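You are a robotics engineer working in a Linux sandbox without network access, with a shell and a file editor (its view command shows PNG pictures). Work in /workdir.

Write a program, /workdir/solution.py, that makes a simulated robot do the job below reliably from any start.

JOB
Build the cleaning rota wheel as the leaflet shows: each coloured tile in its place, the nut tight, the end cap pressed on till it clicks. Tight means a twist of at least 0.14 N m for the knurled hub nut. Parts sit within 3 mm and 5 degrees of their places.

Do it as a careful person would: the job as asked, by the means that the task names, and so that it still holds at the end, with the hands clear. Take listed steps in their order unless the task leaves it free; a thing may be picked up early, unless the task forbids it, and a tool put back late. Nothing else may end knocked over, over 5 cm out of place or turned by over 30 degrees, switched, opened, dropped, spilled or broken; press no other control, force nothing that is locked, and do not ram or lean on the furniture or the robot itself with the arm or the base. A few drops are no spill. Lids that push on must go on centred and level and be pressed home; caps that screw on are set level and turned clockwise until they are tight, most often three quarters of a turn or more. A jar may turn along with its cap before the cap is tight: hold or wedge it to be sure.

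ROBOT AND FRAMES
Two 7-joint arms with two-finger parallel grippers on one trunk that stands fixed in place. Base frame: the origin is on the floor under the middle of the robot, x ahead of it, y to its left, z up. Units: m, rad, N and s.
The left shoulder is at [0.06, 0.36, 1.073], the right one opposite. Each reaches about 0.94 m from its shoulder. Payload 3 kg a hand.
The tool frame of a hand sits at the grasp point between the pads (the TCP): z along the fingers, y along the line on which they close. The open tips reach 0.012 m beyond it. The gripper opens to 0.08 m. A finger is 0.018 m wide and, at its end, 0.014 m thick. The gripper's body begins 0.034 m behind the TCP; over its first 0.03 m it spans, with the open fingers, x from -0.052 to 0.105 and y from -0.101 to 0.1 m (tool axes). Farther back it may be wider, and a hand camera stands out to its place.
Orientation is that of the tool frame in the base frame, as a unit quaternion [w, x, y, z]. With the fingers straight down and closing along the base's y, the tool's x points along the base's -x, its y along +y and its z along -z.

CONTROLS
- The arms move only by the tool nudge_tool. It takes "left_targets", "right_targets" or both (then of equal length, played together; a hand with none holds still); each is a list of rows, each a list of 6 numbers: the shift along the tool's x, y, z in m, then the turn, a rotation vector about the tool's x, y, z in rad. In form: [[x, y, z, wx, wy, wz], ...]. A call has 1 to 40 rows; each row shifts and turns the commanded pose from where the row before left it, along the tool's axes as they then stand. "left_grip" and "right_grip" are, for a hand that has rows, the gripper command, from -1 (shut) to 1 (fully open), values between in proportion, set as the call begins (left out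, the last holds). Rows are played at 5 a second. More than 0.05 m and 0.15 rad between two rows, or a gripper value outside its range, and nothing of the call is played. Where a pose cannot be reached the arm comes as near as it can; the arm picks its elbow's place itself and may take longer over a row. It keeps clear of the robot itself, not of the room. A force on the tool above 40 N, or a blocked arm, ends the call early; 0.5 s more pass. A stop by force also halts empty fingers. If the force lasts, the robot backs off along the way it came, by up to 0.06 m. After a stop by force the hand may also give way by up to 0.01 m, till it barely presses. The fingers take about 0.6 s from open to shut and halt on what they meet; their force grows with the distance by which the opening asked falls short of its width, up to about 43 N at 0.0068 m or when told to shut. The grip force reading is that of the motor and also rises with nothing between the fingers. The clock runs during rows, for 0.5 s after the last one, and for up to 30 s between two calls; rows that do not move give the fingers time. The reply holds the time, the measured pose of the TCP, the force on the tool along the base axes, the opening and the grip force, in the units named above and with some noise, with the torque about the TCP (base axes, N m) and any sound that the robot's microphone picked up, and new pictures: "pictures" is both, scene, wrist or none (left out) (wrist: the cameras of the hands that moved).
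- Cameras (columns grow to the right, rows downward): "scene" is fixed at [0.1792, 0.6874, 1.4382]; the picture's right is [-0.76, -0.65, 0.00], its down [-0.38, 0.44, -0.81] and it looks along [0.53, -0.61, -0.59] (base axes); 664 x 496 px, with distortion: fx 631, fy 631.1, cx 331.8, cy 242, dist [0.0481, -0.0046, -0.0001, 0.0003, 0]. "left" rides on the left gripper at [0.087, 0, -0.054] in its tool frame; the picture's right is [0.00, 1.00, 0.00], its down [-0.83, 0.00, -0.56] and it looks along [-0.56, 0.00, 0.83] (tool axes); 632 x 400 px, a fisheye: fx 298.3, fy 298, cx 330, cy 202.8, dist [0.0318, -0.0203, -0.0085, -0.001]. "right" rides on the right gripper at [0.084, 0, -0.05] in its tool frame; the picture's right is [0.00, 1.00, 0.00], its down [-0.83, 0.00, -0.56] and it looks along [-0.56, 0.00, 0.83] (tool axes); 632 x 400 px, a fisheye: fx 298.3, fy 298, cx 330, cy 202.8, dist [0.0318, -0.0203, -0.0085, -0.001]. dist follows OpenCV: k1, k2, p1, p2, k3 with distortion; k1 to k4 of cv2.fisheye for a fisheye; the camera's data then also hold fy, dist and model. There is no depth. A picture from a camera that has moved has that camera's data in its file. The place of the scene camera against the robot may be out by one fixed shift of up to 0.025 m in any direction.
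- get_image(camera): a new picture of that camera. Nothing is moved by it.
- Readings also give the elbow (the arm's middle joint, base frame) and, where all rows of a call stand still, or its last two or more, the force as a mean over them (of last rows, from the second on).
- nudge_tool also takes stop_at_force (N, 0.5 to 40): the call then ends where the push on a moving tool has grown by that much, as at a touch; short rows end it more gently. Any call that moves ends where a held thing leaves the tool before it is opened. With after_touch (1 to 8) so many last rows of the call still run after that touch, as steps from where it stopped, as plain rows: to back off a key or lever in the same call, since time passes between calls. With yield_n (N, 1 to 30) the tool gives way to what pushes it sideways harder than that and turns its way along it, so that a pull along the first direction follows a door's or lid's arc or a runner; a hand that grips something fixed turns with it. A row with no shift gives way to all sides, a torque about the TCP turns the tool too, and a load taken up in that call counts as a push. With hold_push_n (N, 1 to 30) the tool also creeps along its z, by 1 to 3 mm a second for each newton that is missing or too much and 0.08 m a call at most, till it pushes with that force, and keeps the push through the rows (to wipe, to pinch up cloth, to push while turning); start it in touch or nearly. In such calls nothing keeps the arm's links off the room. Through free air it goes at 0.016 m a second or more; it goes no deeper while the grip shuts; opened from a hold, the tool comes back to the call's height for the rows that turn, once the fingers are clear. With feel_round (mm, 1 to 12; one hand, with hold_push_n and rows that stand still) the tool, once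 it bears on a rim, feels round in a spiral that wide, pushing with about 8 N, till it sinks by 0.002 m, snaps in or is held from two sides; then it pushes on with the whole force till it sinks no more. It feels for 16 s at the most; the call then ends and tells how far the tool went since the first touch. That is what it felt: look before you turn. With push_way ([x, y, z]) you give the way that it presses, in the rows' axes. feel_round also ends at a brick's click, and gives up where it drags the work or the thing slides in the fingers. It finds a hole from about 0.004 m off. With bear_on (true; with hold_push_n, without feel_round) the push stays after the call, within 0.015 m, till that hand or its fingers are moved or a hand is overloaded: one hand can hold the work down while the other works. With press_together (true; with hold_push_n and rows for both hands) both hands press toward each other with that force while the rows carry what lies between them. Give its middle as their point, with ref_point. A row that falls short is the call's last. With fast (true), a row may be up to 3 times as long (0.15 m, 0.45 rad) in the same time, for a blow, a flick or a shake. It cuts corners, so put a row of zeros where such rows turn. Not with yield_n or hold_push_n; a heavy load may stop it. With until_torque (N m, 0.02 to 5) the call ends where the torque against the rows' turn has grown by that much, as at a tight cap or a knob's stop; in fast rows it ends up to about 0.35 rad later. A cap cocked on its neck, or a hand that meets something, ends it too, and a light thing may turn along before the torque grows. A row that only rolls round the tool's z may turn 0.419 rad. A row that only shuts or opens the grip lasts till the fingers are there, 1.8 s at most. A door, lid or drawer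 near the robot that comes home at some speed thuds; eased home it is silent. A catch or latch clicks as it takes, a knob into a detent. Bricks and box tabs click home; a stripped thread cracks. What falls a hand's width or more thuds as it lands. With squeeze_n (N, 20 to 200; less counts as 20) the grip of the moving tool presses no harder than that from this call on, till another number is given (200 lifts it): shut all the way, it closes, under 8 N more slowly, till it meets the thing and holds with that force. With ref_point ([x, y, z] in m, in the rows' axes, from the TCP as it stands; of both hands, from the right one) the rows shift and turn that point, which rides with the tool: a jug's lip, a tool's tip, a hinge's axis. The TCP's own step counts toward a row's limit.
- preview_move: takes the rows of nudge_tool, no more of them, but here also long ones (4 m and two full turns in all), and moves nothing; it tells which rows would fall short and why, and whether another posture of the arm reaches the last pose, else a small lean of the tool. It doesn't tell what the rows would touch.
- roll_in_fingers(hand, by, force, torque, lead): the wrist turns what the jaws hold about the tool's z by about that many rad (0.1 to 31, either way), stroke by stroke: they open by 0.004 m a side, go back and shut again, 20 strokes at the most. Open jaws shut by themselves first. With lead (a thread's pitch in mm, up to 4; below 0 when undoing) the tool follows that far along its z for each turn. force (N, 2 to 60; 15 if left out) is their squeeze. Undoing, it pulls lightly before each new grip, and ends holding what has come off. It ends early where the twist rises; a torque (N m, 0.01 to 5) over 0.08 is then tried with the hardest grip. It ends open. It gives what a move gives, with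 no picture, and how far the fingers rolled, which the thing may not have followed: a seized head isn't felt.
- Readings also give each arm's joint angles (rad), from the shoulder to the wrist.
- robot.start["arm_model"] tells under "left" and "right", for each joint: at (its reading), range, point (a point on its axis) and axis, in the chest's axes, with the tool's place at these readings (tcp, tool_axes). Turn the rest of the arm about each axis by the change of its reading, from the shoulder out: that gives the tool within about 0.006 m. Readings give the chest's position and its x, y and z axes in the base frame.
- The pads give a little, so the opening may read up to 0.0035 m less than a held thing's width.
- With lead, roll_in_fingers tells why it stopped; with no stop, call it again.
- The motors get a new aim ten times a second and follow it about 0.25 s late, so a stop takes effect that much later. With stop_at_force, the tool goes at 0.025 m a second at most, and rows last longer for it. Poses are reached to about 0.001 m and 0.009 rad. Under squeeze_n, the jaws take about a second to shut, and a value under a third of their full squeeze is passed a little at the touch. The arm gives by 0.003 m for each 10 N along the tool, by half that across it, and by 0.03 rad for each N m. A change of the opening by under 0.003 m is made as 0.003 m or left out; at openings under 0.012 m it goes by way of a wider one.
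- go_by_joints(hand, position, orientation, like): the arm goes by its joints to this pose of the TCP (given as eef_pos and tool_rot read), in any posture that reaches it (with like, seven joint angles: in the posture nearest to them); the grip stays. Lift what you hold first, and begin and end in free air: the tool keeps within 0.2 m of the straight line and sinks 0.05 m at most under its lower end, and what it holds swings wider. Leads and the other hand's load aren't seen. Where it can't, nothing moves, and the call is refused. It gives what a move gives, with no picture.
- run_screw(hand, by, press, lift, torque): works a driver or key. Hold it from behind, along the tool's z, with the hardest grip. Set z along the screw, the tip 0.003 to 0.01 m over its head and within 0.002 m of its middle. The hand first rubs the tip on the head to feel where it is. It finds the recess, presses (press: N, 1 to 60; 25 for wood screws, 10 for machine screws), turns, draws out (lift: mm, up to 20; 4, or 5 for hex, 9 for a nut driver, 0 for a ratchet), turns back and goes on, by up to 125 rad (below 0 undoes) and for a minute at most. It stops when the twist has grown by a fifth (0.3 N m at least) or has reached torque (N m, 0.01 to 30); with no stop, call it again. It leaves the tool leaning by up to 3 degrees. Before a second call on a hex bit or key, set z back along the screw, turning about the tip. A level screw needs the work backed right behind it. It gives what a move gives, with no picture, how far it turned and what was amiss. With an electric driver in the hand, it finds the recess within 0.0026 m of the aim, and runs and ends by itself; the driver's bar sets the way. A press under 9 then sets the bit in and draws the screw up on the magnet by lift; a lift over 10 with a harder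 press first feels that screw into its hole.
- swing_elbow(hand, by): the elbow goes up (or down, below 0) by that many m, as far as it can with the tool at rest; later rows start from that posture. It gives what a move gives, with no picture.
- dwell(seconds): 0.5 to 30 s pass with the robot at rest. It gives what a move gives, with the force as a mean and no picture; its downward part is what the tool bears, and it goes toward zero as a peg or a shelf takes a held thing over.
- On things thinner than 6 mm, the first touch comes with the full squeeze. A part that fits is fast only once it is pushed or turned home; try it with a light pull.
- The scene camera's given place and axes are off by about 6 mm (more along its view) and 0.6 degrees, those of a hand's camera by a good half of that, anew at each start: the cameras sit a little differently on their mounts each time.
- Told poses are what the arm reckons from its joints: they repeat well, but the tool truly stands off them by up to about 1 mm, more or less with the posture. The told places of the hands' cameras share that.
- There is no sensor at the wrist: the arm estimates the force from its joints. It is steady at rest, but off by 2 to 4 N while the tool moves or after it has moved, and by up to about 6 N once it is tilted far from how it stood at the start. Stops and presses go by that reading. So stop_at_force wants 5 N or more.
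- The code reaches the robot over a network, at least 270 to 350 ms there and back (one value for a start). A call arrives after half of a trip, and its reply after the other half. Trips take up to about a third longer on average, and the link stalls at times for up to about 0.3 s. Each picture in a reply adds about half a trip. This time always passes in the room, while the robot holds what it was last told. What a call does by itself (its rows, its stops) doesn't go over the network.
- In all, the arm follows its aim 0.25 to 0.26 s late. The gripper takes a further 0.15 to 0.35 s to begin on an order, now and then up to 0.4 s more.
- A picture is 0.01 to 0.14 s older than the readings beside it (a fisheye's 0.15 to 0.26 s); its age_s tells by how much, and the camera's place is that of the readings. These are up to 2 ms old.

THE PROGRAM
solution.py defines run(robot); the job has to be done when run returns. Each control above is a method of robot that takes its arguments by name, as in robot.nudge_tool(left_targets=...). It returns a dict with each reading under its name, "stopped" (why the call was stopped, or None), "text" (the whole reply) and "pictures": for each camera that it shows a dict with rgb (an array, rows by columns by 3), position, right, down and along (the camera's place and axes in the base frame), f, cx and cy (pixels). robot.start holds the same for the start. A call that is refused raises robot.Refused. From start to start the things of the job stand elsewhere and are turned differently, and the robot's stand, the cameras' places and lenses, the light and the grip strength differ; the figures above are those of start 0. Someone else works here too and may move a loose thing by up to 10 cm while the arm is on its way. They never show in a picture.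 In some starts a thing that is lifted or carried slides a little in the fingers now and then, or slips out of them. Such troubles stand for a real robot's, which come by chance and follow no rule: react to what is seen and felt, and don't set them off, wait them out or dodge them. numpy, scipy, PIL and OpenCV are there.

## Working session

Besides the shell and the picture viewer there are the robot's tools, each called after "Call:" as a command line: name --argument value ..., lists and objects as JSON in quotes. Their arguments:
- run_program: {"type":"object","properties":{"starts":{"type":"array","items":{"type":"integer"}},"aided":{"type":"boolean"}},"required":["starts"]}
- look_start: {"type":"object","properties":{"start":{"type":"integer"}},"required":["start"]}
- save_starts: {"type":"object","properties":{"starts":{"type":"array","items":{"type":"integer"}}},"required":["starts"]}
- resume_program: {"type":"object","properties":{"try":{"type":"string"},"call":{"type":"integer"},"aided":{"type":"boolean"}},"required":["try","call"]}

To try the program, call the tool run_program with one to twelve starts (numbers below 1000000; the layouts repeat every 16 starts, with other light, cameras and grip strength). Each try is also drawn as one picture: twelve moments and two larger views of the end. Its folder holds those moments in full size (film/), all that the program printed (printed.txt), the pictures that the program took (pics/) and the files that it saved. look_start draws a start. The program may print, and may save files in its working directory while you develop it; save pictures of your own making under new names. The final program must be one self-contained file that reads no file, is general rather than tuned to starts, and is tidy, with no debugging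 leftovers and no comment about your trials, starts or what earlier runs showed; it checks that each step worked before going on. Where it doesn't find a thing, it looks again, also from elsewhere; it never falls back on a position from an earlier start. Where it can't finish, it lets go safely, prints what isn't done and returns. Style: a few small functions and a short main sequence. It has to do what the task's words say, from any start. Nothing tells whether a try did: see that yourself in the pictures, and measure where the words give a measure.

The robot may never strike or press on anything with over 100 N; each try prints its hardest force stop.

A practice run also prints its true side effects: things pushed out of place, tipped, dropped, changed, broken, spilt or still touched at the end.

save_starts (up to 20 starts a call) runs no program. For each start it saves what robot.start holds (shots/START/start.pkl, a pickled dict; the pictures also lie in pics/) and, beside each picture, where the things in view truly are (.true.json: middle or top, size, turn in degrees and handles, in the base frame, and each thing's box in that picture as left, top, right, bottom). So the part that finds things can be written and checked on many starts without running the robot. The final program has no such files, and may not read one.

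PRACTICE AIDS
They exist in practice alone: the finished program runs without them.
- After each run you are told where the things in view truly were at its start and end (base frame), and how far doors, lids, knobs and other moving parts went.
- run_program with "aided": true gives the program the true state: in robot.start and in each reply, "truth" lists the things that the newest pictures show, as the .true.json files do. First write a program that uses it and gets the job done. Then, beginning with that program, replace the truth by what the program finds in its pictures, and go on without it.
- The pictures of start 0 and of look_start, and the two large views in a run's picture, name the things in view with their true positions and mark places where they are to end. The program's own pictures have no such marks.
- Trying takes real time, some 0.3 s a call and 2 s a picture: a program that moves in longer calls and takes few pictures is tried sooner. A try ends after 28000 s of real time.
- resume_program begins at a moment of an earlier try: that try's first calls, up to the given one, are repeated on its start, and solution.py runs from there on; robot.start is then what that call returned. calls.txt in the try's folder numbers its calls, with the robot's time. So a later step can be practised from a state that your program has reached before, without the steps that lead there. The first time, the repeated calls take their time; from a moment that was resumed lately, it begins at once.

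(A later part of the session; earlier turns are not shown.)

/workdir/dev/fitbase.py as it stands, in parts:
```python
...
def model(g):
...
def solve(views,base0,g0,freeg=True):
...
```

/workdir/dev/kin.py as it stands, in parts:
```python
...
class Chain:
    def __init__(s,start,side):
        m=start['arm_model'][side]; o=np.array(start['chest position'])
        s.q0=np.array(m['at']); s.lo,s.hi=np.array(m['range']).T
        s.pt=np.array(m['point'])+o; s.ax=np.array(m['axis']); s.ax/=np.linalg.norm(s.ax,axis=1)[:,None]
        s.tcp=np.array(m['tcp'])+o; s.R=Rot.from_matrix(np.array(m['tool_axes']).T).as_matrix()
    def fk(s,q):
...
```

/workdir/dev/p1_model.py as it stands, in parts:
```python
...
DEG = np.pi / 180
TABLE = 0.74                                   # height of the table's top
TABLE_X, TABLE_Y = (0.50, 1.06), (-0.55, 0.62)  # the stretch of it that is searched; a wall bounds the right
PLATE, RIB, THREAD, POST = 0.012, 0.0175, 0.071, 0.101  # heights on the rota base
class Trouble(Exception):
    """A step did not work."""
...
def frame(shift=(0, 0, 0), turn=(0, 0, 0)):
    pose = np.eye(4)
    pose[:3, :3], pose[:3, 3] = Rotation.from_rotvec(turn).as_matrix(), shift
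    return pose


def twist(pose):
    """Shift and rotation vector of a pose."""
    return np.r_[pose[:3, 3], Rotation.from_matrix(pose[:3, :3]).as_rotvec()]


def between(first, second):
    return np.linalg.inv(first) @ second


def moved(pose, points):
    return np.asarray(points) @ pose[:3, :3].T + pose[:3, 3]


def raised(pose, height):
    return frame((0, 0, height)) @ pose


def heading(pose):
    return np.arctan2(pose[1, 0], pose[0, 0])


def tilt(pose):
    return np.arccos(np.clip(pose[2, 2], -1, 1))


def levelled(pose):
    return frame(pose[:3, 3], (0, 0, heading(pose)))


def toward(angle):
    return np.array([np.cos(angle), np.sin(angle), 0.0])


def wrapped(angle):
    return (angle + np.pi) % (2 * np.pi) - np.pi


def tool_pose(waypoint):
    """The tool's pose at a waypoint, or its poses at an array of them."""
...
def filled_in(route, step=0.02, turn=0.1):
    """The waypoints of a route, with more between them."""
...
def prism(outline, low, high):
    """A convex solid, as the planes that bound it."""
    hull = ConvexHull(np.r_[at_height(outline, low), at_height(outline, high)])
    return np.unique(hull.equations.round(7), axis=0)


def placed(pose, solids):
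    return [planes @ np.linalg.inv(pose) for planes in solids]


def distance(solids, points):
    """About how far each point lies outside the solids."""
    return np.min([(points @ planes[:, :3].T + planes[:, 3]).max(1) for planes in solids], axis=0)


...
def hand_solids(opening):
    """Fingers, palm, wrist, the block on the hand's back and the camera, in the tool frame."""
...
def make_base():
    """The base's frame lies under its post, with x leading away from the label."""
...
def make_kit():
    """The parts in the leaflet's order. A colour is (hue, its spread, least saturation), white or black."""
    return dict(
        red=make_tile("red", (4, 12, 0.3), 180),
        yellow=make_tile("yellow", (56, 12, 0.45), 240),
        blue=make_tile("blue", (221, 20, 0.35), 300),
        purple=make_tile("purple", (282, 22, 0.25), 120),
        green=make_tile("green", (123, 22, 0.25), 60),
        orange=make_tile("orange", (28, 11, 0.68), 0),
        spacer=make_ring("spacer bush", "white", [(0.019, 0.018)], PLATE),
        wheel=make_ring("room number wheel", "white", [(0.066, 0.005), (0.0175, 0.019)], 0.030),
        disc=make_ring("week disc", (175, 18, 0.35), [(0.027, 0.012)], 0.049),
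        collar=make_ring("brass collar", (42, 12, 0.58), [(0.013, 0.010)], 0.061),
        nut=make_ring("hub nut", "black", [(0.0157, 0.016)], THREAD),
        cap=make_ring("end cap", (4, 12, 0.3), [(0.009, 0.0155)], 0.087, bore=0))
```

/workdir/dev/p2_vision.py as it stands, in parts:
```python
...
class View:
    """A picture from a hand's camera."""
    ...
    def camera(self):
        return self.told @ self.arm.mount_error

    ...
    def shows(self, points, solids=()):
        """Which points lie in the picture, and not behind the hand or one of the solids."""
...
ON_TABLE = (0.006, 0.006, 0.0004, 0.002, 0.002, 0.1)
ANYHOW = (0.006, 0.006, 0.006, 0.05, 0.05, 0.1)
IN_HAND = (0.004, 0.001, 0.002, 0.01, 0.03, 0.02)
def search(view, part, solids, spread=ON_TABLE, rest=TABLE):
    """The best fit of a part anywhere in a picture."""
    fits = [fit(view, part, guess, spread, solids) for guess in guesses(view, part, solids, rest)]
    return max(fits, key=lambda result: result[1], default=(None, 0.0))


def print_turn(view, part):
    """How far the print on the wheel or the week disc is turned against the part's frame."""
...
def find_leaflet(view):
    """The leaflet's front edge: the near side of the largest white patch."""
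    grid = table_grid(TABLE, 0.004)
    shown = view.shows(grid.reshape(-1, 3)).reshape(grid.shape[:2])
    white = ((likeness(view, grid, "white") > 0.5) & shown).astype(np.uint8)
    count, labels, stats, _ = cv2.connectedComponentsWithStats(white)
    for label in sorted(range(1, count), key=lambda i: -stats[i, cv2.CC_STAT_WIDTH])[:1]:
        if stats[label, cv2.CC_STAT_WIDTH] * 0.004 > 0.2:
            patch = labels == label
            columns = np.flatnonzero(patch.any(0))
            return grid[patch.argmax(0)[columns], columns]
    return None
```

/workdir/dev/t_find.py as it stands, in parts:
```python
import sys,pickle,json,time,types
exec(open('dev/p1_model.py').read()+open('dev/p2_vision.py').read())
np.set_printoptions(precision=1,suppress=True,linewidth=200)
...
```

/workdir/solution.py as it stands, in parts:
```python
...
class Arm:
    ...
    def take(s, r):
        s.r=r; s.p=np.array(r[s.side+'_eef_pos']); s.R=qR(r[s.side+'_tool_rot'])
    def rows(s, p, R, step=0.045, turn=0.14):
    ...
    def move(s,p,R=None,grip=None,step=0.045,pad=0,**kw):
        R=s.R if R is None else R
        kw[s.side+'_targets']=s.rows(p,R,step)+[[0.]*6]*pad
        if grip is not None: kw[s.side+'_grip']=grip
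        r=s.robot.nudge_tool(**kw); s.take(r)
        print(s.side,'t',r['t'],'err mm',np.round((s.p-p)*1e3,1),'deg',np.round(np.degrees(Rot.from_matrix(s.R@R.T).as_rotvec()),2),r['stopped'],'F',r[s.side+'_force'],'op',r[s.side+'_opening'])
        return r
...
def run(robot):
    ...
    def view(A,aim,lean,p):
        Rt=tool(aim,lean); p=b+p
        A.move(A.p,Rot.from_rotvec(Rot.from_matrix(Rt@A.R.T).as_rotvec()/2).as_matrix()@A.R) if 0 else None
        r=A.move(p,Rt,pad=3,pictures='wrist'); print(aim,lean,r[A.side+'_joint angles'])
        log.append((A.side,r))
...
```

```bash
cd /workdir; python3 - <<'EOF'
import re
s=open('dev/p2_vision.py').read()
s=s.replace('''    shown = view.shows(grid.reshape(-1, 3)).reshape(grid.shape[:2])
    white =''','''    shown = view.shows(grid.reshape(-1, 3)).reshape(grid.shape[:2]) & (grid[..., 1] > TABLE_Y[0] + 0.05)
    white =''')
open('dev/p2_vision.py','w').write(s)
EOF
cat > dev/p3_arm.py <<'EOF'
# ---------------------------------------------------------------- moving

class Chain:
    """An arm's kinematics, for many postures at once."""

    def __init__(self, model, chest):
        self.zero, (self.low, self.high) = np.array(model["at"]), np.array(model["range"]).T
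        self.points, self.axes = np.add(model["point"], chest), np.array(model["axis"])
        self.tcp, self.turn = np.add(model["tcp"], chest), np.array(model["tool_axes"]).T
        self.mirror = np.sign(self.axes[0, 2])

    def forward(self, joints):
        turn, shift, points, axes = np.eye(3)[None], np.zeros((len(joints), 3)), [], []
        for point, axis, change in zip(self.points, self.axes, (joints - self.zero).T):
            points.append(turn @ point + shift)
            axes.append(np.broadcast_to(turn @ axis, shift.shape))
            turn = turn @ Rotation.from_rotvec(np.outer(change, axis)).as_matrix()
            shift = points[-1] - turn @ point
        return turn @ self.tcp + shift, turn @ self.turn, np.stack(points, 1), np.stack(axes, 1)

    def step(self, joints, goals, damping):
        """One least-motion step toward the goals; also the miss before it and the joints' places."""
        tcp, turn, points, axes = self.forward(joints)
        spin = Rotation.from_matrix(goals[:, :3, :3] @ turn.transpose(0, 2, 1)).as_rotvec()
        miss = np.c_[goals[:, :3, 3] - tcp, 0.3 * spin]
        slopes = np.concatenate([np.cross(axes, tcp[:, None] - points), 0.3 * axes], 2)
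        change = (slopes @ np.linalg.solve(slopes.transpose(0, 2, 1) @ slopes + damping * np.eye(6), miss[..., None]))
        change = change[..., 0] / (np.abs(change).max(1) / 0.4).clip(1)
        return (joints + change).clip(self.low, self.high), np.linalg.norm(miss, axis=1), points

    def postures(self, waypoints, wrist):
        """Elbow-up postures for the waypoints, begun from the angles `wrist` of the last joint."""
        reach = waypoints[:, :2] - self.points[0, :2]
        joints = np.tile([0, 0.7, 0, 1.5, 0, 0.9, 0], (len(waypoints), 1))
        joints[:, 0], joints[:, 6] = self.mirror * np.arctan2(reach[:, 1], reach[:, 0]), wrist
        for damping in [1e-2] * 8 + [1e-3] * 8 + [1e-4] * 4:
            joints = self.step(joints, tool_pose(waypoints), damping)[0]
        return joints

    def strain(self, joints, routes):
        """How near the arm comes to its limits and to the wall along routes; infinite if it cannot follow."""
        worst = np.zeros(len(routes))
        for start, end in zip(np.swapaxes(routes, 0, 1), np.swapaxes(routes, 0, 1)[1:] if routes.shape[1] > 1
                              else np.swapaxes(routes, 0, 1)):
            count = int(max(np.abs(end - start)[:, :3].max() / 0.04, np.abs(end - start)[:, 3:].max() / 0.2)) + 1
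            for waypoints in np.linspace(start, end, count + 1)[1:]:
                goals = tool_pose(waypoints)
                for _ in range(3):
                    joints, miss, points = self.step(joints, goals, 1e-4)
                room = np.minimum(joints - self.low, self.high - joints).min(1)
                stretch = np.linalg.norm(points[:, 5] - points[:, 0], axis=1)
                wall = points[:, 3:, 1].min(1) - TABLE_Y[0]
                cost = (((0.45 - room) / 0.2).clip(0) ** 2 + ((stretch - 0.685) / 0.015).clip(0) ** 2
                        + ((0.17 - wall) / 0.02).clip(0) ** 2 + joints[:, 2] ** 2 + 0.2 * joints[:, 4] ** 2)
                able = (miss < 0.002) & (room > 0.1) & (stretch < 0.716) & (wall > 0.125) & (joints[:, 3] > 0.5)
                worst = np.maximum(worst, np.where(able, cost, np.inf))
        return worst

    def rate(self, routes):
        """For each route the best posture to begin it in, and its strain."""
        routes = np.array(routes, float)
        begins = np.array([self.postures(routes[:, 0], wrist) for wrist in (-2.6, -0.8, 1.0)])
        strains = np.array([self.strain(joints, routes) for joints in begins])
        return begins[strains.argmin(0), np.arange(len(routes))], strains.min(0)


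class Arm:
    """One arm with its gripper and camera."""

    def __init__(self, robot, side):
        self.robot, self.side = robot, side
        self.chain = Chain(robot.start["arm_model"][side], robot.start["chest position"])
        self.shoulder = self.chain.points[0]
        self.home = np.array([0.45, 0.42 if side == "left" else -0.33, TABLE + 0.28, np.pi, 0])
        self.mount_error, self.parked = np.eye(4), False
        self.read(robot.start)

    def read(self, reply):
        w, x, y, z = reply[self.side + "_tool_rot"]
        self.pose = frame(reply[self.side + "_eef_pos"], Rotation.from_quat((x, y, z, w)).as_rotvec())
        self.joints = np.array(reply[self.side + "_joint angles"])
        self.opening, self.force = reply[self.side + "_opening"], np.array(reply[self.side + "_force"])
        self.reply = reply
        return reply["stopped"]

    def bearing(self, point):
        """The heading from the shoulder to a point."""
        return np.arctan2(point[1] - self.shoulder[1], point[0] - self.shoulder[0])

    def nudge(self, rows, opening=None, **options):
        if opening is not None:
            options[self.side + "_grip"] = float(np.clip(opening / 0.04 - 1, -1, 1))
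        options[self.side + "_targets"] = np.array(rows, float).tolist()
        return self.read(self.robot.nudge_tool(**options))

    def grip(self, opening):
        return self.nudge(np.zeros((1, 6)), opening)

    def look(self):
        self.nudge(np.zeros((1, 6)), pictures="wrist")
        return View(self.reply["pictures"][self.side], self)

    def through(self, poses, **options):
        """Moves the tool through poses that lie near each other. Returns why it stopped early, if it did."""
        for first in range(0, len(poses), 40):
            some = [self.pose, *poses[first:first + 40]]
            stopped = self.nudge([twist(between(a, b)) for a, b in zip(some, some[1:])], **options)
            if stopped:
                return stopped
        return None

    def move(self, goal, step=0.025, **options):
        change = twist(between(self.pose, goal))
        count = int(max(np.linalg.norm(change[:3]) / step, np.linalg.norm(change[3:]) / 0.1)) + 1
        return self.through([self.pose @ frame(*(change * (i + 1) / count).reshape(2, 3)) for i in range(count)],
                            **options)

    def follow(self, route, step=0.025, **options):
        poses = tool_pose(filled_in(route, step))
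        if np.linalg.norm(twist(between(self.pose, poses[0])) * (1, 1, 1, 0.3, 0.3, 0.3)) > 0.01:
            self.move(poses[0])
        return self.through(poses[1:], **options)

    def settle(self, goal, point):
        """Goes to a pose until a point that rides with the tool is there, as far as the joints' grain allows."""
        for attempt in range(6):
            stopped = self.move(goal, 0.01, stop_at_force=10)
            miss = moved(self.pose, point) - moved(goal, point)
            if stopped or np.linalg.norm(miss[:2]) < 0.0003 + 0.00005 * attempt:
                return stopped
        return None

    def rise(self, height):
        if self.pose[2, 3] < height - 0.002:
            self.move(raised(self.pose, height - self.pose[2, 3]))

    def travel(self, waypoint, joints=None):
        """Takes the empty hand to a waypoint by way of free air. False if it cannot get there."""
        above = np.r_[waypoint[:2], max(waypoint[2], TABLE + 0.17), waypoint[3:]]
        if joints is None:
            (joints,), (strain,) = self.chain.rate([[above, waypoint]])
            if np.isinf(strain):
                return False
        self.rise(TABLE + 0.17)
        x, y, z, w = Rotation.from_matrix(tool_pose(above)[:3, :3]).as_quat().tolist()
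        try:
            stopped = self.read(self.robot.go_by_joints(hand=self.side, position=above[:3].tolist(),
                                                        orientation=[w, x, y, z], like=joints.tolist()))
        except self.robot.Refused:
            return False
        self.parked = False
        return not stopped and (above[2] == waypoint[2] or not self.move(tool_pose(waypoint)))

    def park(self):
        if not self.parked:
            self.parked = self.travel(self.home)


EOF
cat > dev/p4_job.py <<'EOF'
# ---------------------------------------------------------------- the bench

class Bench:
    """The arms, and what is known of the things on the table."""

    def __init__(self, robot):
        self.robot = robot
        self.arms = [Arm(robot, "left"), Arm(robot, "right")]
        self.base, self.kit = make_base(), make_kit()
        self.leaflet, self.behind = np.zeros((0, 3)), []

    def use(self, arm):
        for other in self.arms:
            if other is not arm:
                other.park()

    def place(self, part):
        return self.base.pose @ part.seat

    def others(self, part):
        """The other things whose poses are known, with these poses."""
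        things = [thing for thing in (self.base, *self.kit.values()) if thing is not part]
        poses = [self.place(thing) if thing.done else thing.pose for thing in things]
        return [(thing, pose) for thing, pose in zip(things, poses) if pose is not None]

    def covers(self, part):
        """The solids that can hide a part."""
        return [planes for thing, pose in self.others(part) for planes in placed(pose, thing.solids)] + self.behind

    def obstacles(self, part):
        return np.vstack([self.leaflet, *(moved(pose, thing.points) for thing, pose in self.others(part))])

    def note_leaflet(self, view):
        front = find_leaflet(view)
        if front is not None:
            slope = np.array([0.45, 0, 1])
            self.leaflet = np.vstack([front[::2] + slope * height for height in np.arange(0, 0.25, 0.01)])
            corners = front[:, :2][[0, len(front) // 2, -1]]
            self.behind = [prism(np.r_[front[::4, :2], corners + (0.4, 0)], TABLE, TABLE + 0.03)]


def overhead(point, aim, height=0.3, lean=35 * DEG):
    """The waypoint from which the hand's camera looks at a point on the table from that height."""
    pose = tool_pose([0, 0, 0, aim, lean])
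    sight = pose[:3, :3] @ (-0.56, 0, 0.83)
    return np.r_[(point[0], point[1], TABLE) + sight * height / sight[2] - pose[:3, :3] @ (0.086, 0, -0.052), aim, lean]


def calibrate(bench, arm):
    """Finds how the camera truly sits on the hand, from pictures of the base taken from several sides."""
    base, views, sightings = bench.base, [], []
    bench.use(arm)
    for x, y in (0.56, 0.05), (0.6, 0.15), (0.6, -0.05), (0.52, 0.05):
        if arm.travel(np.array([x, y, TABLE + 0.27, np.pi, 0])):
            first = arm.look()
            pose, share = search(first, base, [], ANYHOW)
            if share > 0.55:
                break
    else:
        raise Trouble("the rota base was not found")
    base.pose, inward = levelled(pose), arm.bearing(pose[:3, 3])
    across = -90 * DEG * np.sign(arm.shoulder[1])
    for aim, lean, back in (np.pi, 0, 0), (across, 0, 0.04), (across, 30, 0.02), (inward, 40, 0), (-across, 0, 0.06):
        if arm.travel(overhead(base.pose[:3, 3] - back * toward(inward), aim, 0.23, lean * DEG)):
            view = arm.look()
            pose, share = fit(view, base, base.pose, ANYHOW, search=0.012)
            if share < 0.55:
                pose, share = search(view, base, [], ANYHOW)
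            if share > 0.55:
                views.append(view)
                sightings.append(between(view.camera, pose))
    if len(views) < 3:
        raise Trouble(f"the {arm.side} camera could not be calibrated")

    def misses(values):
        error, stand = frame(values[:3], values[3:6]), frame(values[6:9], (0, 0, values[9]))
        rows = [twist(between(stand, view.told @ error @ seen)) / np.repeat((0.0005, 0.002), 3)
                for view, seen in zip(views, sightings)]
        return np.r_[np.ravel(rows), values[:6] / np.repeat((0.006, 0.01), 3), (values[8] - TABLE) / 0.0004]

    values = np.r_[np.zeros(6), base.pose[:2, 3], TABLE, heading(base.pose)]
    values = least_squares(misses, values, loss="cauchy", f_scale=2, x_scale=1e-3).x
    arm.mount_error, base.pose = frame(values[:3], values[3:6]), frame(values[6:9], (0, 0, values[9]))
    if not bench.behind:
        bench.note_leaflet(first)


def survey(bench, parts, arms=None):
    """Looks over the table, from one place after another, until the parts are found."""
    for part in parts:
        part.pose = None
    for x, y in (0.75, 0.28), (0.75, -0.2), (0.72, 0.04), (0.62, 0.38), (0.62, -0.3), (0.85, 0.35), (0.82, -0.25):
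        arm = bench.arms[y < 0]
        missing = [part for part in parts if part.pose is None]
        if not missing:
            return
        bench.use(arm)
        if arm.travel(overhead((x, y), 0, 0.36)):
            view = arm.look()
            for part in missing:
                pose, share = search(view, part, bench.covers(part))
                part.pose = levelled(pose) if share > 0.65 else None


def measure_base(bench, view, solids=()):
    """Updates the base's pose from a picture; False if the base is not where it was."""
    pose, share = fit(view, bench.base, bench.base.pose, (0.002, 0.002, 0.001, 0.002, 0.002, 0.02),
                      [*bench.covers(bench.base), *solids], search=0.003)
    if share > 0.5:
        bench.base.pose = pose
    return share > 0.5


# ---------------------------------------------------------------- planning

def is_tile(part):
    return len(part.outline) == 4


def grasps(part):
    """Ways to hold a part: (cost, aim in the part's frame, lean, how far the TCP stands back from its middle)."""
    if is_tile(part):
        return [(abs(back - 0.016) * 100 + abs(lean - 30) / 10, side * 90 * DEG, lean * DEG, back)
                for side in (-1, 1) for lean in (25, 30, 35) for back in (0.01, 0.016, 0.022)]
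    leans = {"hub nut": (0,), "end cap": (30, 20)}.get(part.name, (40, 35, 45))
    return [(rank * 0.5, aim * DEG, lean * DEG, 0.007 * np.sin(lean * DEG))
            for aim in range(0, 360, 15) for rank, lean in enumerate(leans)]


def holding(part, pose, aim, lean, back):
    """The waypoint at which the fingers hold a part that has this pose."""
    aim += heading(pose)
    clear = 0.0075 if is_tile(part) else part.height - part.grip_depth + 0.002
    tips = 0.012 * np.cos(lean) + 0.009 * np.sin(lean)
    return np.r_[pose[:3, 3] - back * toward(aim) + (0, 0, clear + tips), aim, lean]


def lifted(waypoint, height, back=0.0):
    return waypoint + np.r_[-back * toward(waypoint[3])[:2], height, 0, 0]


def clearance(solids, waypoints, points):
    """The least distance from solids that ride with the tool to the points."""
    least = 0.02
    for pose in tool_pose(waypoints):
        near = points[(np.linalg.norm(points - pose[:3, 3], axis=1) < 0.17) & (points[:, 2] > pose[2, 3] - 0.05)]
        if len(near):
            least = min(least, distance(solids, moved(np.linalg.inv(pose), near)).min())
    return least


class Plan:
    """How an arm takes a part and carries it to above a goal."""

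    def __init__(self, arm, part, goal, grasp, turn, seated):
        self.arm, self.part, self.grasp, self.goal = arm, part, grasp, goal
        self.take = holding(part, levelled(part.pose), *grasp[1:])
        self.put = holding(part, goal, *grasp[1:])
        self.put[3] = self.take[3] + turn
        self.hover = 0.03 if is_tile(part) or not seated else TABLE + POST + 0.012 - goal[2, 3]
        self.opening, self.joints, self.lift = min(part.width + 0.016, 0.08), None, 0.045

    def route(self, lift=None):
        """Low over the table, then to the goal from behind, so that the hand trails."""
        rise = TABLE + (lift or self.lift) - self.goal[2, 3]
        return [self.take, lifted(self.take, rise + self.put[2] - self.take[2]), lifted(self.put, rise, 0.11),
                lifted(self.put, max(rise, self.hover), 0.11), lifted(self.put, max(rise, self.hover)),
                lifted(self.put, self.hover)]

    def outline(self):
        return [lifted(self.take, 0.15), *self.route(), lifted(self.put, min(self.hover, 0.03) if self.hover < 0.04 else 0.0)]

    def crowding(self, points):
        """Chooses the opening and the carrying height; returns a cost for how near the hand comes to things."""
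        part, descent = self.part, [lifted(self.take, height) for height in (0, 0.01, 0.025)]
        for margin in 0.016, 0.011, 0.007:
            self.opening = min(part.width + margin, 0.08)
            room = clearance(hand_solids(self.opening), descent, points)
            if room > margin / 4:
                break
        if room < 0.001:
            return np.inf
        cost = (max(0.008 - room, 0) / 0.003) ** 2 + (0.016 - margin) * 200
        load = hand_solids(part.width) + placed(between(tool_pose(self.take), levelled(part.pose)), part.solids)
        if is_tile(part) and clearance(hand_solids(part.width + 0.008), [self.put], points[points[:, 2] > TABLE + 0.03]) < 0.004:
            return np.inf
        for self.lift in 0.045, 0.075, POST + 0.02:
            way = filled_in(self.route()[1:-1], 0.015, 0.15)
            if clearance(load, way, points[points[:, 2] > TABLE + self.lift - 0.012]) > 0.005:
                return cost + self.lift * 10
        return np.inf


def plans(arm, part, goal, seated):
    """The arm's ways to bring a part to a goal, each with its cost, whatever stands in their way."""
    keyed, found = is_tile(part) or part.name in ("room number wheel", "week disc"), []
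    for grasp in grasps(part):
        aim = heading(part.pose) + grasp[1]
        if not is_tile(part) and grasp[2] and abs(wrapped(aim - arm.bearing(part.pose[:3, 3]))) > 100 * DEG:
            continue
        if keyed:
            turn = wrapped(heading(goal) - heading(part.pose))
            turns = [turn, turn - np.sign(turn) * 2 * np.pi][:1 + (abs(turn) > 100 * DEG)]
        else:
            turns = [wrapped(arm.bearing(goal[:3, 3]) - aim + off * DEG) for off in (-45, 0, 45)] if grasp[2] else [0]
        for turn in turns:
            found.append(Plan(arm, part, frame(goal[:3, 3], (0, 0, heading(part.pose) + turn)), grasp, turn, seated))
    joints, strains = arm.chain.rate([plan.outline() for plan in found])
    for plan, posture in zip(found, joints):
        plan.joints = posture
    return [(strain + plan.grasp[0] + 0.2 * abs(plan.put[3] - plan.take[3]), plan)
            for plan, strain in zip(found, strains) if np.isfinite(strain)]


def best_plan(bench, part, goal, seated=True):
    points, best, least = bench.obstacles(part), None, np.inf
    options = [option for arm in bench.arms for option in plans(arm, part, goal, seated)]
    for cost, plan in sorted(options, key=lambda option: option[0]):
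        if cost + 0.45 >= least:
            break
        cost += plan.crowding(points)
        if cost < least:
            best, least = plan, cost
    return best


# ---------------------------------------------------------------- handling

def holds(arm, part):
    return abs(arm.opening - part.width + 0.001) < 0.003


def pick(bench, plan):
    """Takes the part after a close look at it. Returns its pose in the tool's frame."""
    arm, part = plan.arm, plan.part
    bench.use(arm)
    if not arm.travel(lifted(plan.take, 0.05), plan.joints):
        raise Trouble(f"the {arm.side} hand did not get to the {part.name}")
    arm.grip(plan.opening)
    view = arm.look()
    pose, share = fit(view, part, part.pose, ON_TABLE, bench.covers(part))
    if share < 0.6:
        part.pose = None
        raise Trouble(f"the {part.name} is not where it was")
    part.pose = pose
    if part.name in ("room number wheel", "week disc"):
        turn = wrapped(print_turn(view, part))
        part.pose = part.pose @ frame(turn=(0, 0, turn))
        if abs(turn) > 10 * DEG:
            raise Trouble(f"the {part.name} needs another grasp")
    plan.take = holding(part, levelled(part.pose), *plan.grasp[1:]) + (0, 0, 0, 0, 0)
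    plan.take[3] = plan.put[3] - plan.turn + wrapped(plan.take[3] - plan.put[3] + plan.turn)
    arm.move(tool_pose(lifted(plan.take, 0.022)))
    if arm.move(tool_pose(plan.take), 0.005, stop_at_force=9):
        raise Trouble(f"the fingers met something beside the {part.name}")
    arm.grip(0)
    if not holds(arm, part):
        arm.grip(plan.opening)
        raise Trouble(f"the fingers missed the {part.name}")
    held = between(arm.pose, part.pose)
    held[1, 3] = 0
    return measure_held(arm.look(), part, held)


def measure_held(view, part, held):
    pose, share = fit(view, part, view.tool @ held, IN_HAND, about=view.tool, search=0.004)
    if share < 0.5 or not holds(view.arm, part):
        raise Trouble(f"the {part.name} is no longer held as it was")
    return between(view.tool, pose)


def line_up(bench, plan, held, height):
    """Brings the held part to that height straight over its seat, by a fresh picture of both."""
    arm, part = plan.arm, plan.part
    view = arm.look()
    held = measure_held(view, part, held)
    if not measure_base(bench, view, placed(view.tool @ held, part.solids)):
        raise Trouble("the base is not where it was")
    seat = bench.place(part)
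    if not is_tile(part) and part.name not in ("room number wheel", "week disc"):
        seat = frame(seat[:3, 3], (0, 0, heading(view.tool @ held)))
    goal = levelled(seat) @ np.linalg.inv(held)
    if arm.settle(raised(goal, height), held[:3, 3]):
        raise Trouble(f"the {part.name} met something on its way down")
    return held, goal


def lay_tile(bench, plan, held):
    arm = plan.arm
    held, goal = line_up(bench, plan, held, 0.02)
    for _ in range(5):
        held, goal = line_up(bench, plan, held, 0.0075)
        arm.move(raised(goal, 0.0007), 0.002, stop_at_force=6)
        if arm.pose[2, 3] < goal[2, 3] + 0.003:
            return
        arm.move(raised(goal, 0.009))
    raise Trouble(f"the {plan.part.name} did not go into its pocket")


def thread_ring(bench, plan, held):
    arm, part = plan.arm, plan.part
    top = POST - part.seat[2, 3]
    for _ in range(5):
        held, goal = line_up(bench, plan, held, top + 0.003)
        arm.move(raised(goal, top - 0.006), 0.002, stop_at_force=6)
        if arm.pose[2, 3] < goal[2, 3] + top - 0.004:
            break
        arm.move(raised(goal, top + 0.005))
    else:
        raise Trouble(f"the {part.name} did not go onto the post")
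    points = bench.obstacles(part)
    solids = hand_solids(part.width + 0.008)
    drop = next(h for h in np.arange(0.001, top, 0.001)
                if distance(solids, moved(np.linalg.inv(raised(goal, h)), points)).min() > 0.002 or h > top - 0.007)
    arm.move(raised(goal, drop), 0.004, stop_at_force=8)


def seated(bench, arm, part):
    """Looks whether a part lies in its place."""
    view = arm.look()
    part.done = True
    measure_base(bench, view)
    part.done = False
    pose, share = fit(view, part, bench.place(part), ANYHOW, search=0.004)
    off = between(bench.place(part), pose)
    part.pose = pose if share > 0.5 else None
    return share > 0.5 and np.linalg.norm(off[:3, 3]) < 0.0025 and tilt(off) < 3 * DEG


def mount(bench, part):
    for _ in range(6):
        try:
            if part.pose is None:
                survey(bench, [part])
            plan = best_plan(bench, part, bench.place(part))
            if plan is None:
                raise Trouble(f"no way to bring the {part.name} to its place")
            plan.turn = plan.put[3] - plan.take[3]
            arm, held = plan.arm, pick(bench, plan)
            arm.follow(plan.route())
            (lay_tile if is_tile(part) else thread_ring)(bench, plan, held)
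            arm.grip(part.width + 0.009)
            arm.move(raised(arm.pose, 0.045))
            if seated(bench, arm, part):
                part.done = True
                return
        except Trouble as trouble:
            print(trouble)
            if "another grasp" not in str(trouble):
                raise
    raise Trouble(f"the {part.name} is not in its place")


def slide_base(bench, goal):
    """Slides the base over the table by the top of its post."""
    base, arm = bench.base, bench.arms[0]
    bench.use(arm)
    start = np.r_[base.pose[:2, 3], TABLE + POST + 0.001, np.pi, 0]
    arm.travel(lifted(start, 0.03))
    arm.grip(0.03)
    measure_base(bench, arm.look())
    start[:2] = base.pose[:2, 3]
    arm.move(tool_pose(start), 0.005, stop_at_force=9)
    arm.grip(0)
    arm.move(tool_pose(np.r_[goal[:2], start[2:]]), 0.006)
    base.pose[:2, 3] = arm.pose[:2, 3]
    arm.grip(0.03)
    arm.move(raised(arm.pose, 0.03))
    measure_base(bench, arm.look())


def run(robot):
    bench = Bench(robot)
    kit = bench.kit
    for arm in bench.arms[::-1]:
        calibrate(bench, arm)
    survey(bench, list(kit.values()))
    for name in "red", "yellow", "blue", "purple", "green":
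        mount(bench, kit[name])
    stand = bench.base.pose[:3, 3].copy()
    if stand[0] > 0.68:
        slide_base(bench, (0.67, stand[1]))
    for name in "orange", "spacer", "wheel", "disc", "collar":
        mount(bench, kit[name])
EOF
cat > dev/hook.py <<'EOF'


# ================= development hooks
import pickle, time, os, sys, traceback
np.set_printoptions(precision=2, suppress=True, linewidth=200)
_NAME = {"room": "room number wheel", "week": "week disc", "brass": "brass collar", "knurled": "hub nut", "end": "end cap", "rota": "base", "spacer": "spacer bush"}
_log = open("log.txt", "w", buffering=1)
_N = dict(calls=0, fit=0, bench=None, quiet=0)
_print = print
def log(*a): _print(f"[{_N['calls']}]", *a, file=_log)
def print(*a, **k): log("PRINT", *a); _print(*a, **k)
def _fmt(T):
    t = twist(T); return f"{t[:3]*1e3} r{t[3:]/DEG}"
class _Spy:
    def __init__(s, r): s._r = r; s.start = r.start; s.Refused = r.Refused
    def __getattr__(s, n):
        f = getattr(s._r, n)
        def g(**k):
            try: r = f(**k)
            except s.Refused as e:
                log("REFUSED", n, e); raise
            _N['calls'] += 1
            side = k.get('hand') or ('left' if 'left_targets' in k else 'right')
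            if 'truth' in r: _N['truth'] = r['truth']
            extra = [l for l in r['text'].split('\n') if not l.startswith(('left_', 'right_', 'chest', 't:', 'left joints', 'right joints', 'stops so far', 'hardest'))]
            opts = {a: (round(b, 3) if isinstance(b, float) else b) for a, b in k.items() if not a.endswith('targets') and a not in ('like', 'orientation', 'position', 'hand', 'pictures')}
            if side + '_eef_pos' in r and not ('pictures' in k and not extra):
                log('  .', n[:5], side[0], len(k.get(side + '_targets', [])), opts or '', f"t={r['t']}", r[side + '_eef_pos'], 'F', r[side + '_force'], 'op', r[side + '_opening'], ('q', r[side+'_joint angles']) if n.startswith('go') else '', ' | '.join(extra))
            return r
        return g
_fit = fit
def fit(view, part, start, spread, solids=(), about=None, search=0.006):
    pose, share = _fit(view, part, start, spread, solids, about, search)
    _N['fit'] += 1
    log(f"  fit#{_N['fit']} {part.name} share={share:.2f} at {pose[:3,3]*1e3} h={heading(pose)/DEG:.1f} tilt={tilt(pose)/DEG:.1f} change {_fmt(between(start, pose))}" + (f" held {between(view.tool,pose)[:3,3]*1e3}" if about is not None else ""))
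    os.makedirs("fits", exist_ok=True)
    if not hasattr(view, 'saved'):
        view.saved = f"v{_N['calls']:04d}"
        pickle.dump(dict(picture=view.picture, tool=view.tool, opening=view.arm.opening, err=view.arm.mount_error, truth=_N.get('truth')), open(f"fits/{view.saved}.pkl", "wb"))
    pickle.dump(dict(view=view.saved, name=part.name, start=start, spread=spread, solids=list(solids), about=about, search=search, pose=pose, share=share), open(f"fits/f{_N['fit']:04d}.pkl", "wb"))
    return pose, share
def _wrap(name, after=None):
    f = globals()[name]
    def g(*a, **k):
        t = time.process_time(); log(">", name, *[x.name for x in a if isinstance(x, Part)], *[x.side for x in a if isinstance(x, Arm)])
        r = f(*a, **k)
        if after: log("<", name, after(r, *a), f"cpu {time.process_time()-t:.1f}")
        return r
    globals()[name] = g
def _state(bench):
    return dict(err=[a.mount_error for a in bench.arms], parked=[a.parked for a in bench.arms], base=bench.base.pose, leaflet=bench.leaflet, behind=bench.behind, kit={k: (p.pose, p.done) for k, p in bench.kit.items()})
def _restore(bench, s):
    for a, e, p in zip(bench.arms, s['err'], s['parked']): a.mount_error, a.parked = e, p
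    bench.base.pose, bench.leaflet, bench.behind = s['base'], s['leaflet'], s['behind']
    for k, (p, d) in s['kit'].items(): bench.kit[k].pose, bench.kit[k].done = p, d
def _ck(r, bench, *a):
    pickle.dump(_state(bench), open(f"state{_N['calls']}.pkl", "wb")); return f"checkpoint {_N['calls']}"
_wrap('calibrate', lambda r, b, arm: _fmt(arm.mount_error) + ' base ' + _fmt(b.base.pose))
_wrap('survey', lambda r, b, *a: str({k: None if p.pose is None else (p.pose[:2, 3] * 1e3).round().tolist() for k, p in b.kit.items()}) + _ck(r, b))
_wrap('best_plan', lambda p, *a: None if p is None else f"{p.arm.side} take {p.take[:3]} aim {p.take[3]/DEG:.0f}->{p.put[3]/DEG:.0f} lean {p.take[4]/DEG:.0f} back {p.grasp[3]:.3f} open {p.opening:.3f} lift {p.lift} q {p.joints}")
_wrap('mount', _ck)
_wrap('slide_base', _ck)
_wrap('seated', lambda r, b, arm, part: f"{r} " + ('' if part.pose is None else _fmt(between(b.place(part), part.pose))))
_run = run
def run(robot):
    try: _run(_Spy(robot))
    except Exception:
        log(traceback.format_exc()); _print(traceback.format_exc()[-600:])
EOF
cat > dev/build.sh <<'EOF'
#!/bin/bash
cd /workdir
cat dev/p1_model.py dev/p2_vision.py dev/p3_arm.py dev/p4_job.py > dev/main.py
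if [ "$1" = final ]; then cp dev/main.py solution.py; else cat dev/main.py dev/hook.py $@ > solution.py; fi
python3 -m py_compile solution.py
EOF
chmod +x dev/build.sh; dev/build.sh
cat > dev/t_plan.py <<'EOF'
import sys,pickle,json,time,types
exec(open('dev/main.py').read())
np.set_printoptions(precision=2,suppress=True,linewidth=200)
NAME=dict(room='wheel',week='disc',brass='collar',knurled='nut',end='cap',rota='base')
def world(i):
    st=pickle.load(open(f'shots/{i}/start.pkl','rb'))
    T={NAME.get(t['name'].split()[0],t['name'].split()[0]):t for t in json.load(open(f'shots/{i}/pics/000_scene.true.json'))['things']}
    b=Bench(types.SimpleNamespace(start=st))
    b.base.pose=frame((*T['base']['centre'][:2],TABLE),(0,0,(T['base']['yaw']+90)*DEG))@frame((0.012,0,0))
    for k,p in b.kit.items(): p.pose=frame((*T[k]['centre'][:2],TABLE),(0,0,(T[k]['yaw']+(-90 if is_tile(p) else 90))*DEG))
    b.note_leaflet(View(st['pictures']['left'],b.arms[0]))
    return b
if __name__=='__main__':
  for i in map(int,sys.argv[1:]):
    b=world(i); line=f'{i}: '; t0=time.time()
    for k,p in b.kit.items():
        if k=='orange' and b.base.pose[0,3]>0.68: b.base.pose[0,3]=0.67
        pl=best_plan(b,p,b.place(p))
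        line+=f'{k}:'+('NONE' if pl is None else f"{pl.arm.side[0]} {wrapped(pl.take[3])/DEG:.0f}>{(wrapped(pl.take[3])+pl.put[3]-pl.take[3])/DEG:.0f} l{pl.take[4]/DEG:.0f} o{(pl.opening-p.width)*1e3:.0f} h{pl.lift*1e3:.0f}")+'  '
        p.done=True
    print(line,'%.0fs'%(time.time()-t0))
EOF
python3 dev/t_plan.py 0 1 2 3 4 5 6 7 8 9 10 11 12 13 14 15
```

```text
0: red:l -89>-91 l30 o11 h45  yellow:l -118>-31 l30 o16 h45  blue:r -90>29 l30 o16 h45  purple:l -102>-151 l25 o16 h121  green:l 89>-31 l25 o16 h45  orange:NONE  spacer:r -23>-12 l40 o16 h121  wheel:l -53>-61 l40 o16 h45  disc:r 79>74 l40 o16 h45  collar:l -63>-73 l40 o16 h45  nut:r -13>-13 l0 o16 h75  cap:r 95>78 l30 o16 h45   5s
1: red:l -93>-96 l30 o11 h45  yellow:l -92>-36 l35 o16 h45  blue:r -102>24 l30 o16 h45  purple:NONE  green:l 91>-36 l25 o16 h45  orange:NONE  spacer:r 67>80 l40 o16 h45  wheel:l -42>-66 l40 o16 h45  disc:r 72>84 l40 o16 h45  collar:l 0>19 l35 o16 h121  nut:r 123>123 l0 o16 h75  cap:r 71>80 l30 o16 h45   5s
2: red:l -80>-96 l30 o16 h45  yellow:l -112>-36 l35 o16 h45  blue:r -91>24 l30 o11 h45  purple:NONE  green:l 96>-36 l25 o16 h45  orange:NONE  spacer:r 23>-12 l40 o16 h121  wheel:l 45>54 l40 o16 h121  disc:r 68>69 l40 o16 h45  collar:l -71>-72 l40 o16 h45  nut:NONE  cap:l 16>18 l30 o16 h45   5s
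3: red:l -83>-86 l30 o16 h45  yellow:NONE  blue:r -88>34 l30 o16 h45  purple:l -97>-146 l25 o16 h121  green:l 85>-26 l25 o16 h45  orange:NONE  spacer:r 16>-11 l40 o16 h121  wheel:l 26>34 l40 o16 h121  disc:r 77>79 l40 o16 h45  collar:l 8>18 l40 o16 h121  nut:r -30>-30 l0 o16 h75  cap:r 77>79 l30 o16 h45   5s
4: red:l -87>-88 l30 o16 h45  yellow:l -87>-28 l35 o16 h45  blue:r -95>32 l30 o16 h45  purple:NONE  green:l 109>-28 l30 o16 h45  orange:NONE  spacer:r 66>79 l40 o16 h45  wheel:l -1>2 l40 o16 h121  disc:r 67>77 l40 o16 h45  collar:l -67>-72 l40 o16 h45  nut:r -31>-31 l0 o16 h75  cap:r 92>79 l30 o16 h45   4s
5: red:l -94>-86 l30 o16 h45  yellow:NONE  blue:r -88>34 l30 o16 h45  purple:l 90>34 l25 o16 h45  green:l 94>-26 l30 o16 h45  orange:NONE  spacer:r 62>79 l40 o16 h45  wheel:l 37>34 l40 o16 h121  disc:r 79>79 l40 o16 h45  collar:l 13>18 l40 o16 h121  nut:r 122>122 l0 o16 h75  cap:r 87>79 l30 o16 h45   5s
6: red:l -86>-90 l30 o16 h45  yellow:NONE  blue:r -98>30 l30 o11 h45  purple:l 72>30 l30 o16 h45  green:l 82>-30 l30 o16 h45  orange:NONE  spacer:r -7>-11 l40 o16 h121  wheel:l 2>0 l40 o16 h121  disc:r 68>90 l40 o16 h45  collar:l -67>-72 l40 o16 h45  nut:r -34>-34 l0 o16 h75  cap:l 22>18 l30 o16 h45   4s
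7: red:l -69>-82 l30 o16 h45  yellow:NONE  blue:r -77>38 l30 o16 h45  purple:l -98>-142 l25 o16 h121  green:l 90>-22 l30 o16 h45  orange:NONE  spacer:r -22>-12 l40 o16 h121  wheel:l 14>53 l40 o16 h121  disc:r 75>83 l40 o16 h45  collar:l -78>-72 l40 o16 h45  nut:r -33>-33 l0 o16 h75  cap:r 86>78 l30 o16 h45   5s
8: red:l -97>-98 l30 o16 h45  yellow:NONE  blue:r -89>22 l30 o11 h45  purple:NONE  green:l 88>-38 l30 o16 h45  orange:NONE  spacer:r 51>79 l40 o16 h45  wheel:l -75>-83 l40 o16 h45  disc:r 84>67 l40 o16 h45  collar:l -58>-72 l40 o16 h45  nut:r 123>123 l0 o16 h75  cap:r 84>79 l30 o16 h45   5s
9: red:l -101>-85 l30 o16 h45  yellow:l -83>-25 l30 o16 h45  blue:r -88>35 l30 o16 h45  purple:l -92>-145 l30 o16 h121  green:l 103>-25 l25 o16 h45  orange:NONE  spacer:r 55>79 l40 o16 h45  wheel:l 2>-25 l35 o16 h45  disc:r 70>65 l40 o16 h45  collar:l -65>-72 l40 o16 h45  nut:r -33>-33 l0 o16 h75  cap:r 71>79 l30 o16 h45   4s
10: red:l -86>-101 l30 o16 h45  yellow:l -91>-41 l35 o16 h45  blue:r -90>19 l30 o16 h45  purple:NONE  green:l 105>-41 l30 o16 h45  orange:NONE  spacer:r -18>-11 l35 o16 h75  wheel:l 42>19 l40 o16 h121  disc:r 70>64 l40 o16 h45  collar:l -63>-72 l40 o16 h45  nut:r 124>124 l0 o16 h75  cap:r 86>79 l30 o16 h45   5s
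11: red:l -86>-100 l30 o16 h45  yellow:l -100>-40 l35 o16 h45  blue:r -76>20 l30 o16 h45  purple:NONE  green:l 99>-40 l30 o16 h45  orange:NONE  spacer:r 78>79 l40 o16 h45  wheel:l 40>50 l40 o16 h121  disc:r -17>5 l40 o16 h75  collar:l -63>-72 l40 o16 h45  nut:r -33>-33 l0 o16 h75  cap:r 83>79 l30 o16 h45   4s
12: red:l -86>-90 l30 o16 h45  yellow:l -94>-30 l35 o16 h45  blue:r -102>30 l30 o16 h45  purple:NONE  green:l 101>-30 l30 o16 h45  orange:NONE  spacer:r 61>79 l40 o16 h45  wheel:l -51>-60 l40 o16 h45  disc:r 66>90 l40 o16 h45  collar:l 16>18 l40 o16 h121  nut:r -31>-31 l0 o16 h75  cap:r 81>79 l30 o16 h45   4s
13: red:l -96>-90 l30 o16 h45  yellow:l -93>-30 l30 o16 h45  blue:r -89>30 l30 o16 h45  purple:l -107>-150 l25 o16 h121  green:l 89>-30 l25 o16 h45  orange:NONE  spacer:r 13>-10 l35 o16 h121  wheel:l 17>0 l35 o16 h121  disc:r 73>90 l40 o16 h45  collar:l -74>-71 l40 o16 h45  nut:r -33>-33 l0 o16 h75  cap:r 95>80 l30 o16 h45   4s
14: red:l -86>-88 l30 o16 h45  yellow:l -104>-28 l30 o16 h45  blue:r -94>32 l30 o16 h45  purple:NONE  green:l 107>-28 l25 o16 h45  orange:NONE  spacer:r 54>80 l40 o16 h45  wheel:l -59>-58 l40 o16 h45  disc:r 74>77 l40 o16 h45  collar:l -58>-71 l40 o16 h45  nut:r -36>-36 l0 o16 h75  cap:r 86>80 l30 o16 h45   4s
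15: red:l -99>-97 l30 o16 h45  yellow:l -107>-37 l35 o16 h45  blue:r -96>23 l30 o16 h45  purple:NONE  green:l 89>-37 l30 o16 h45  orange:NONE  spacer:r 68>79 l40 o16 h45  wheel:l 2>-7 l40 o16 h45  disc:r -9>-52 l40 o16 h121  collar:l -75>-72 l40 o16 h45  nut:r -40>-40 l0 o16 h75  cap:r -53>-11 l30 o16 h45   4s
```

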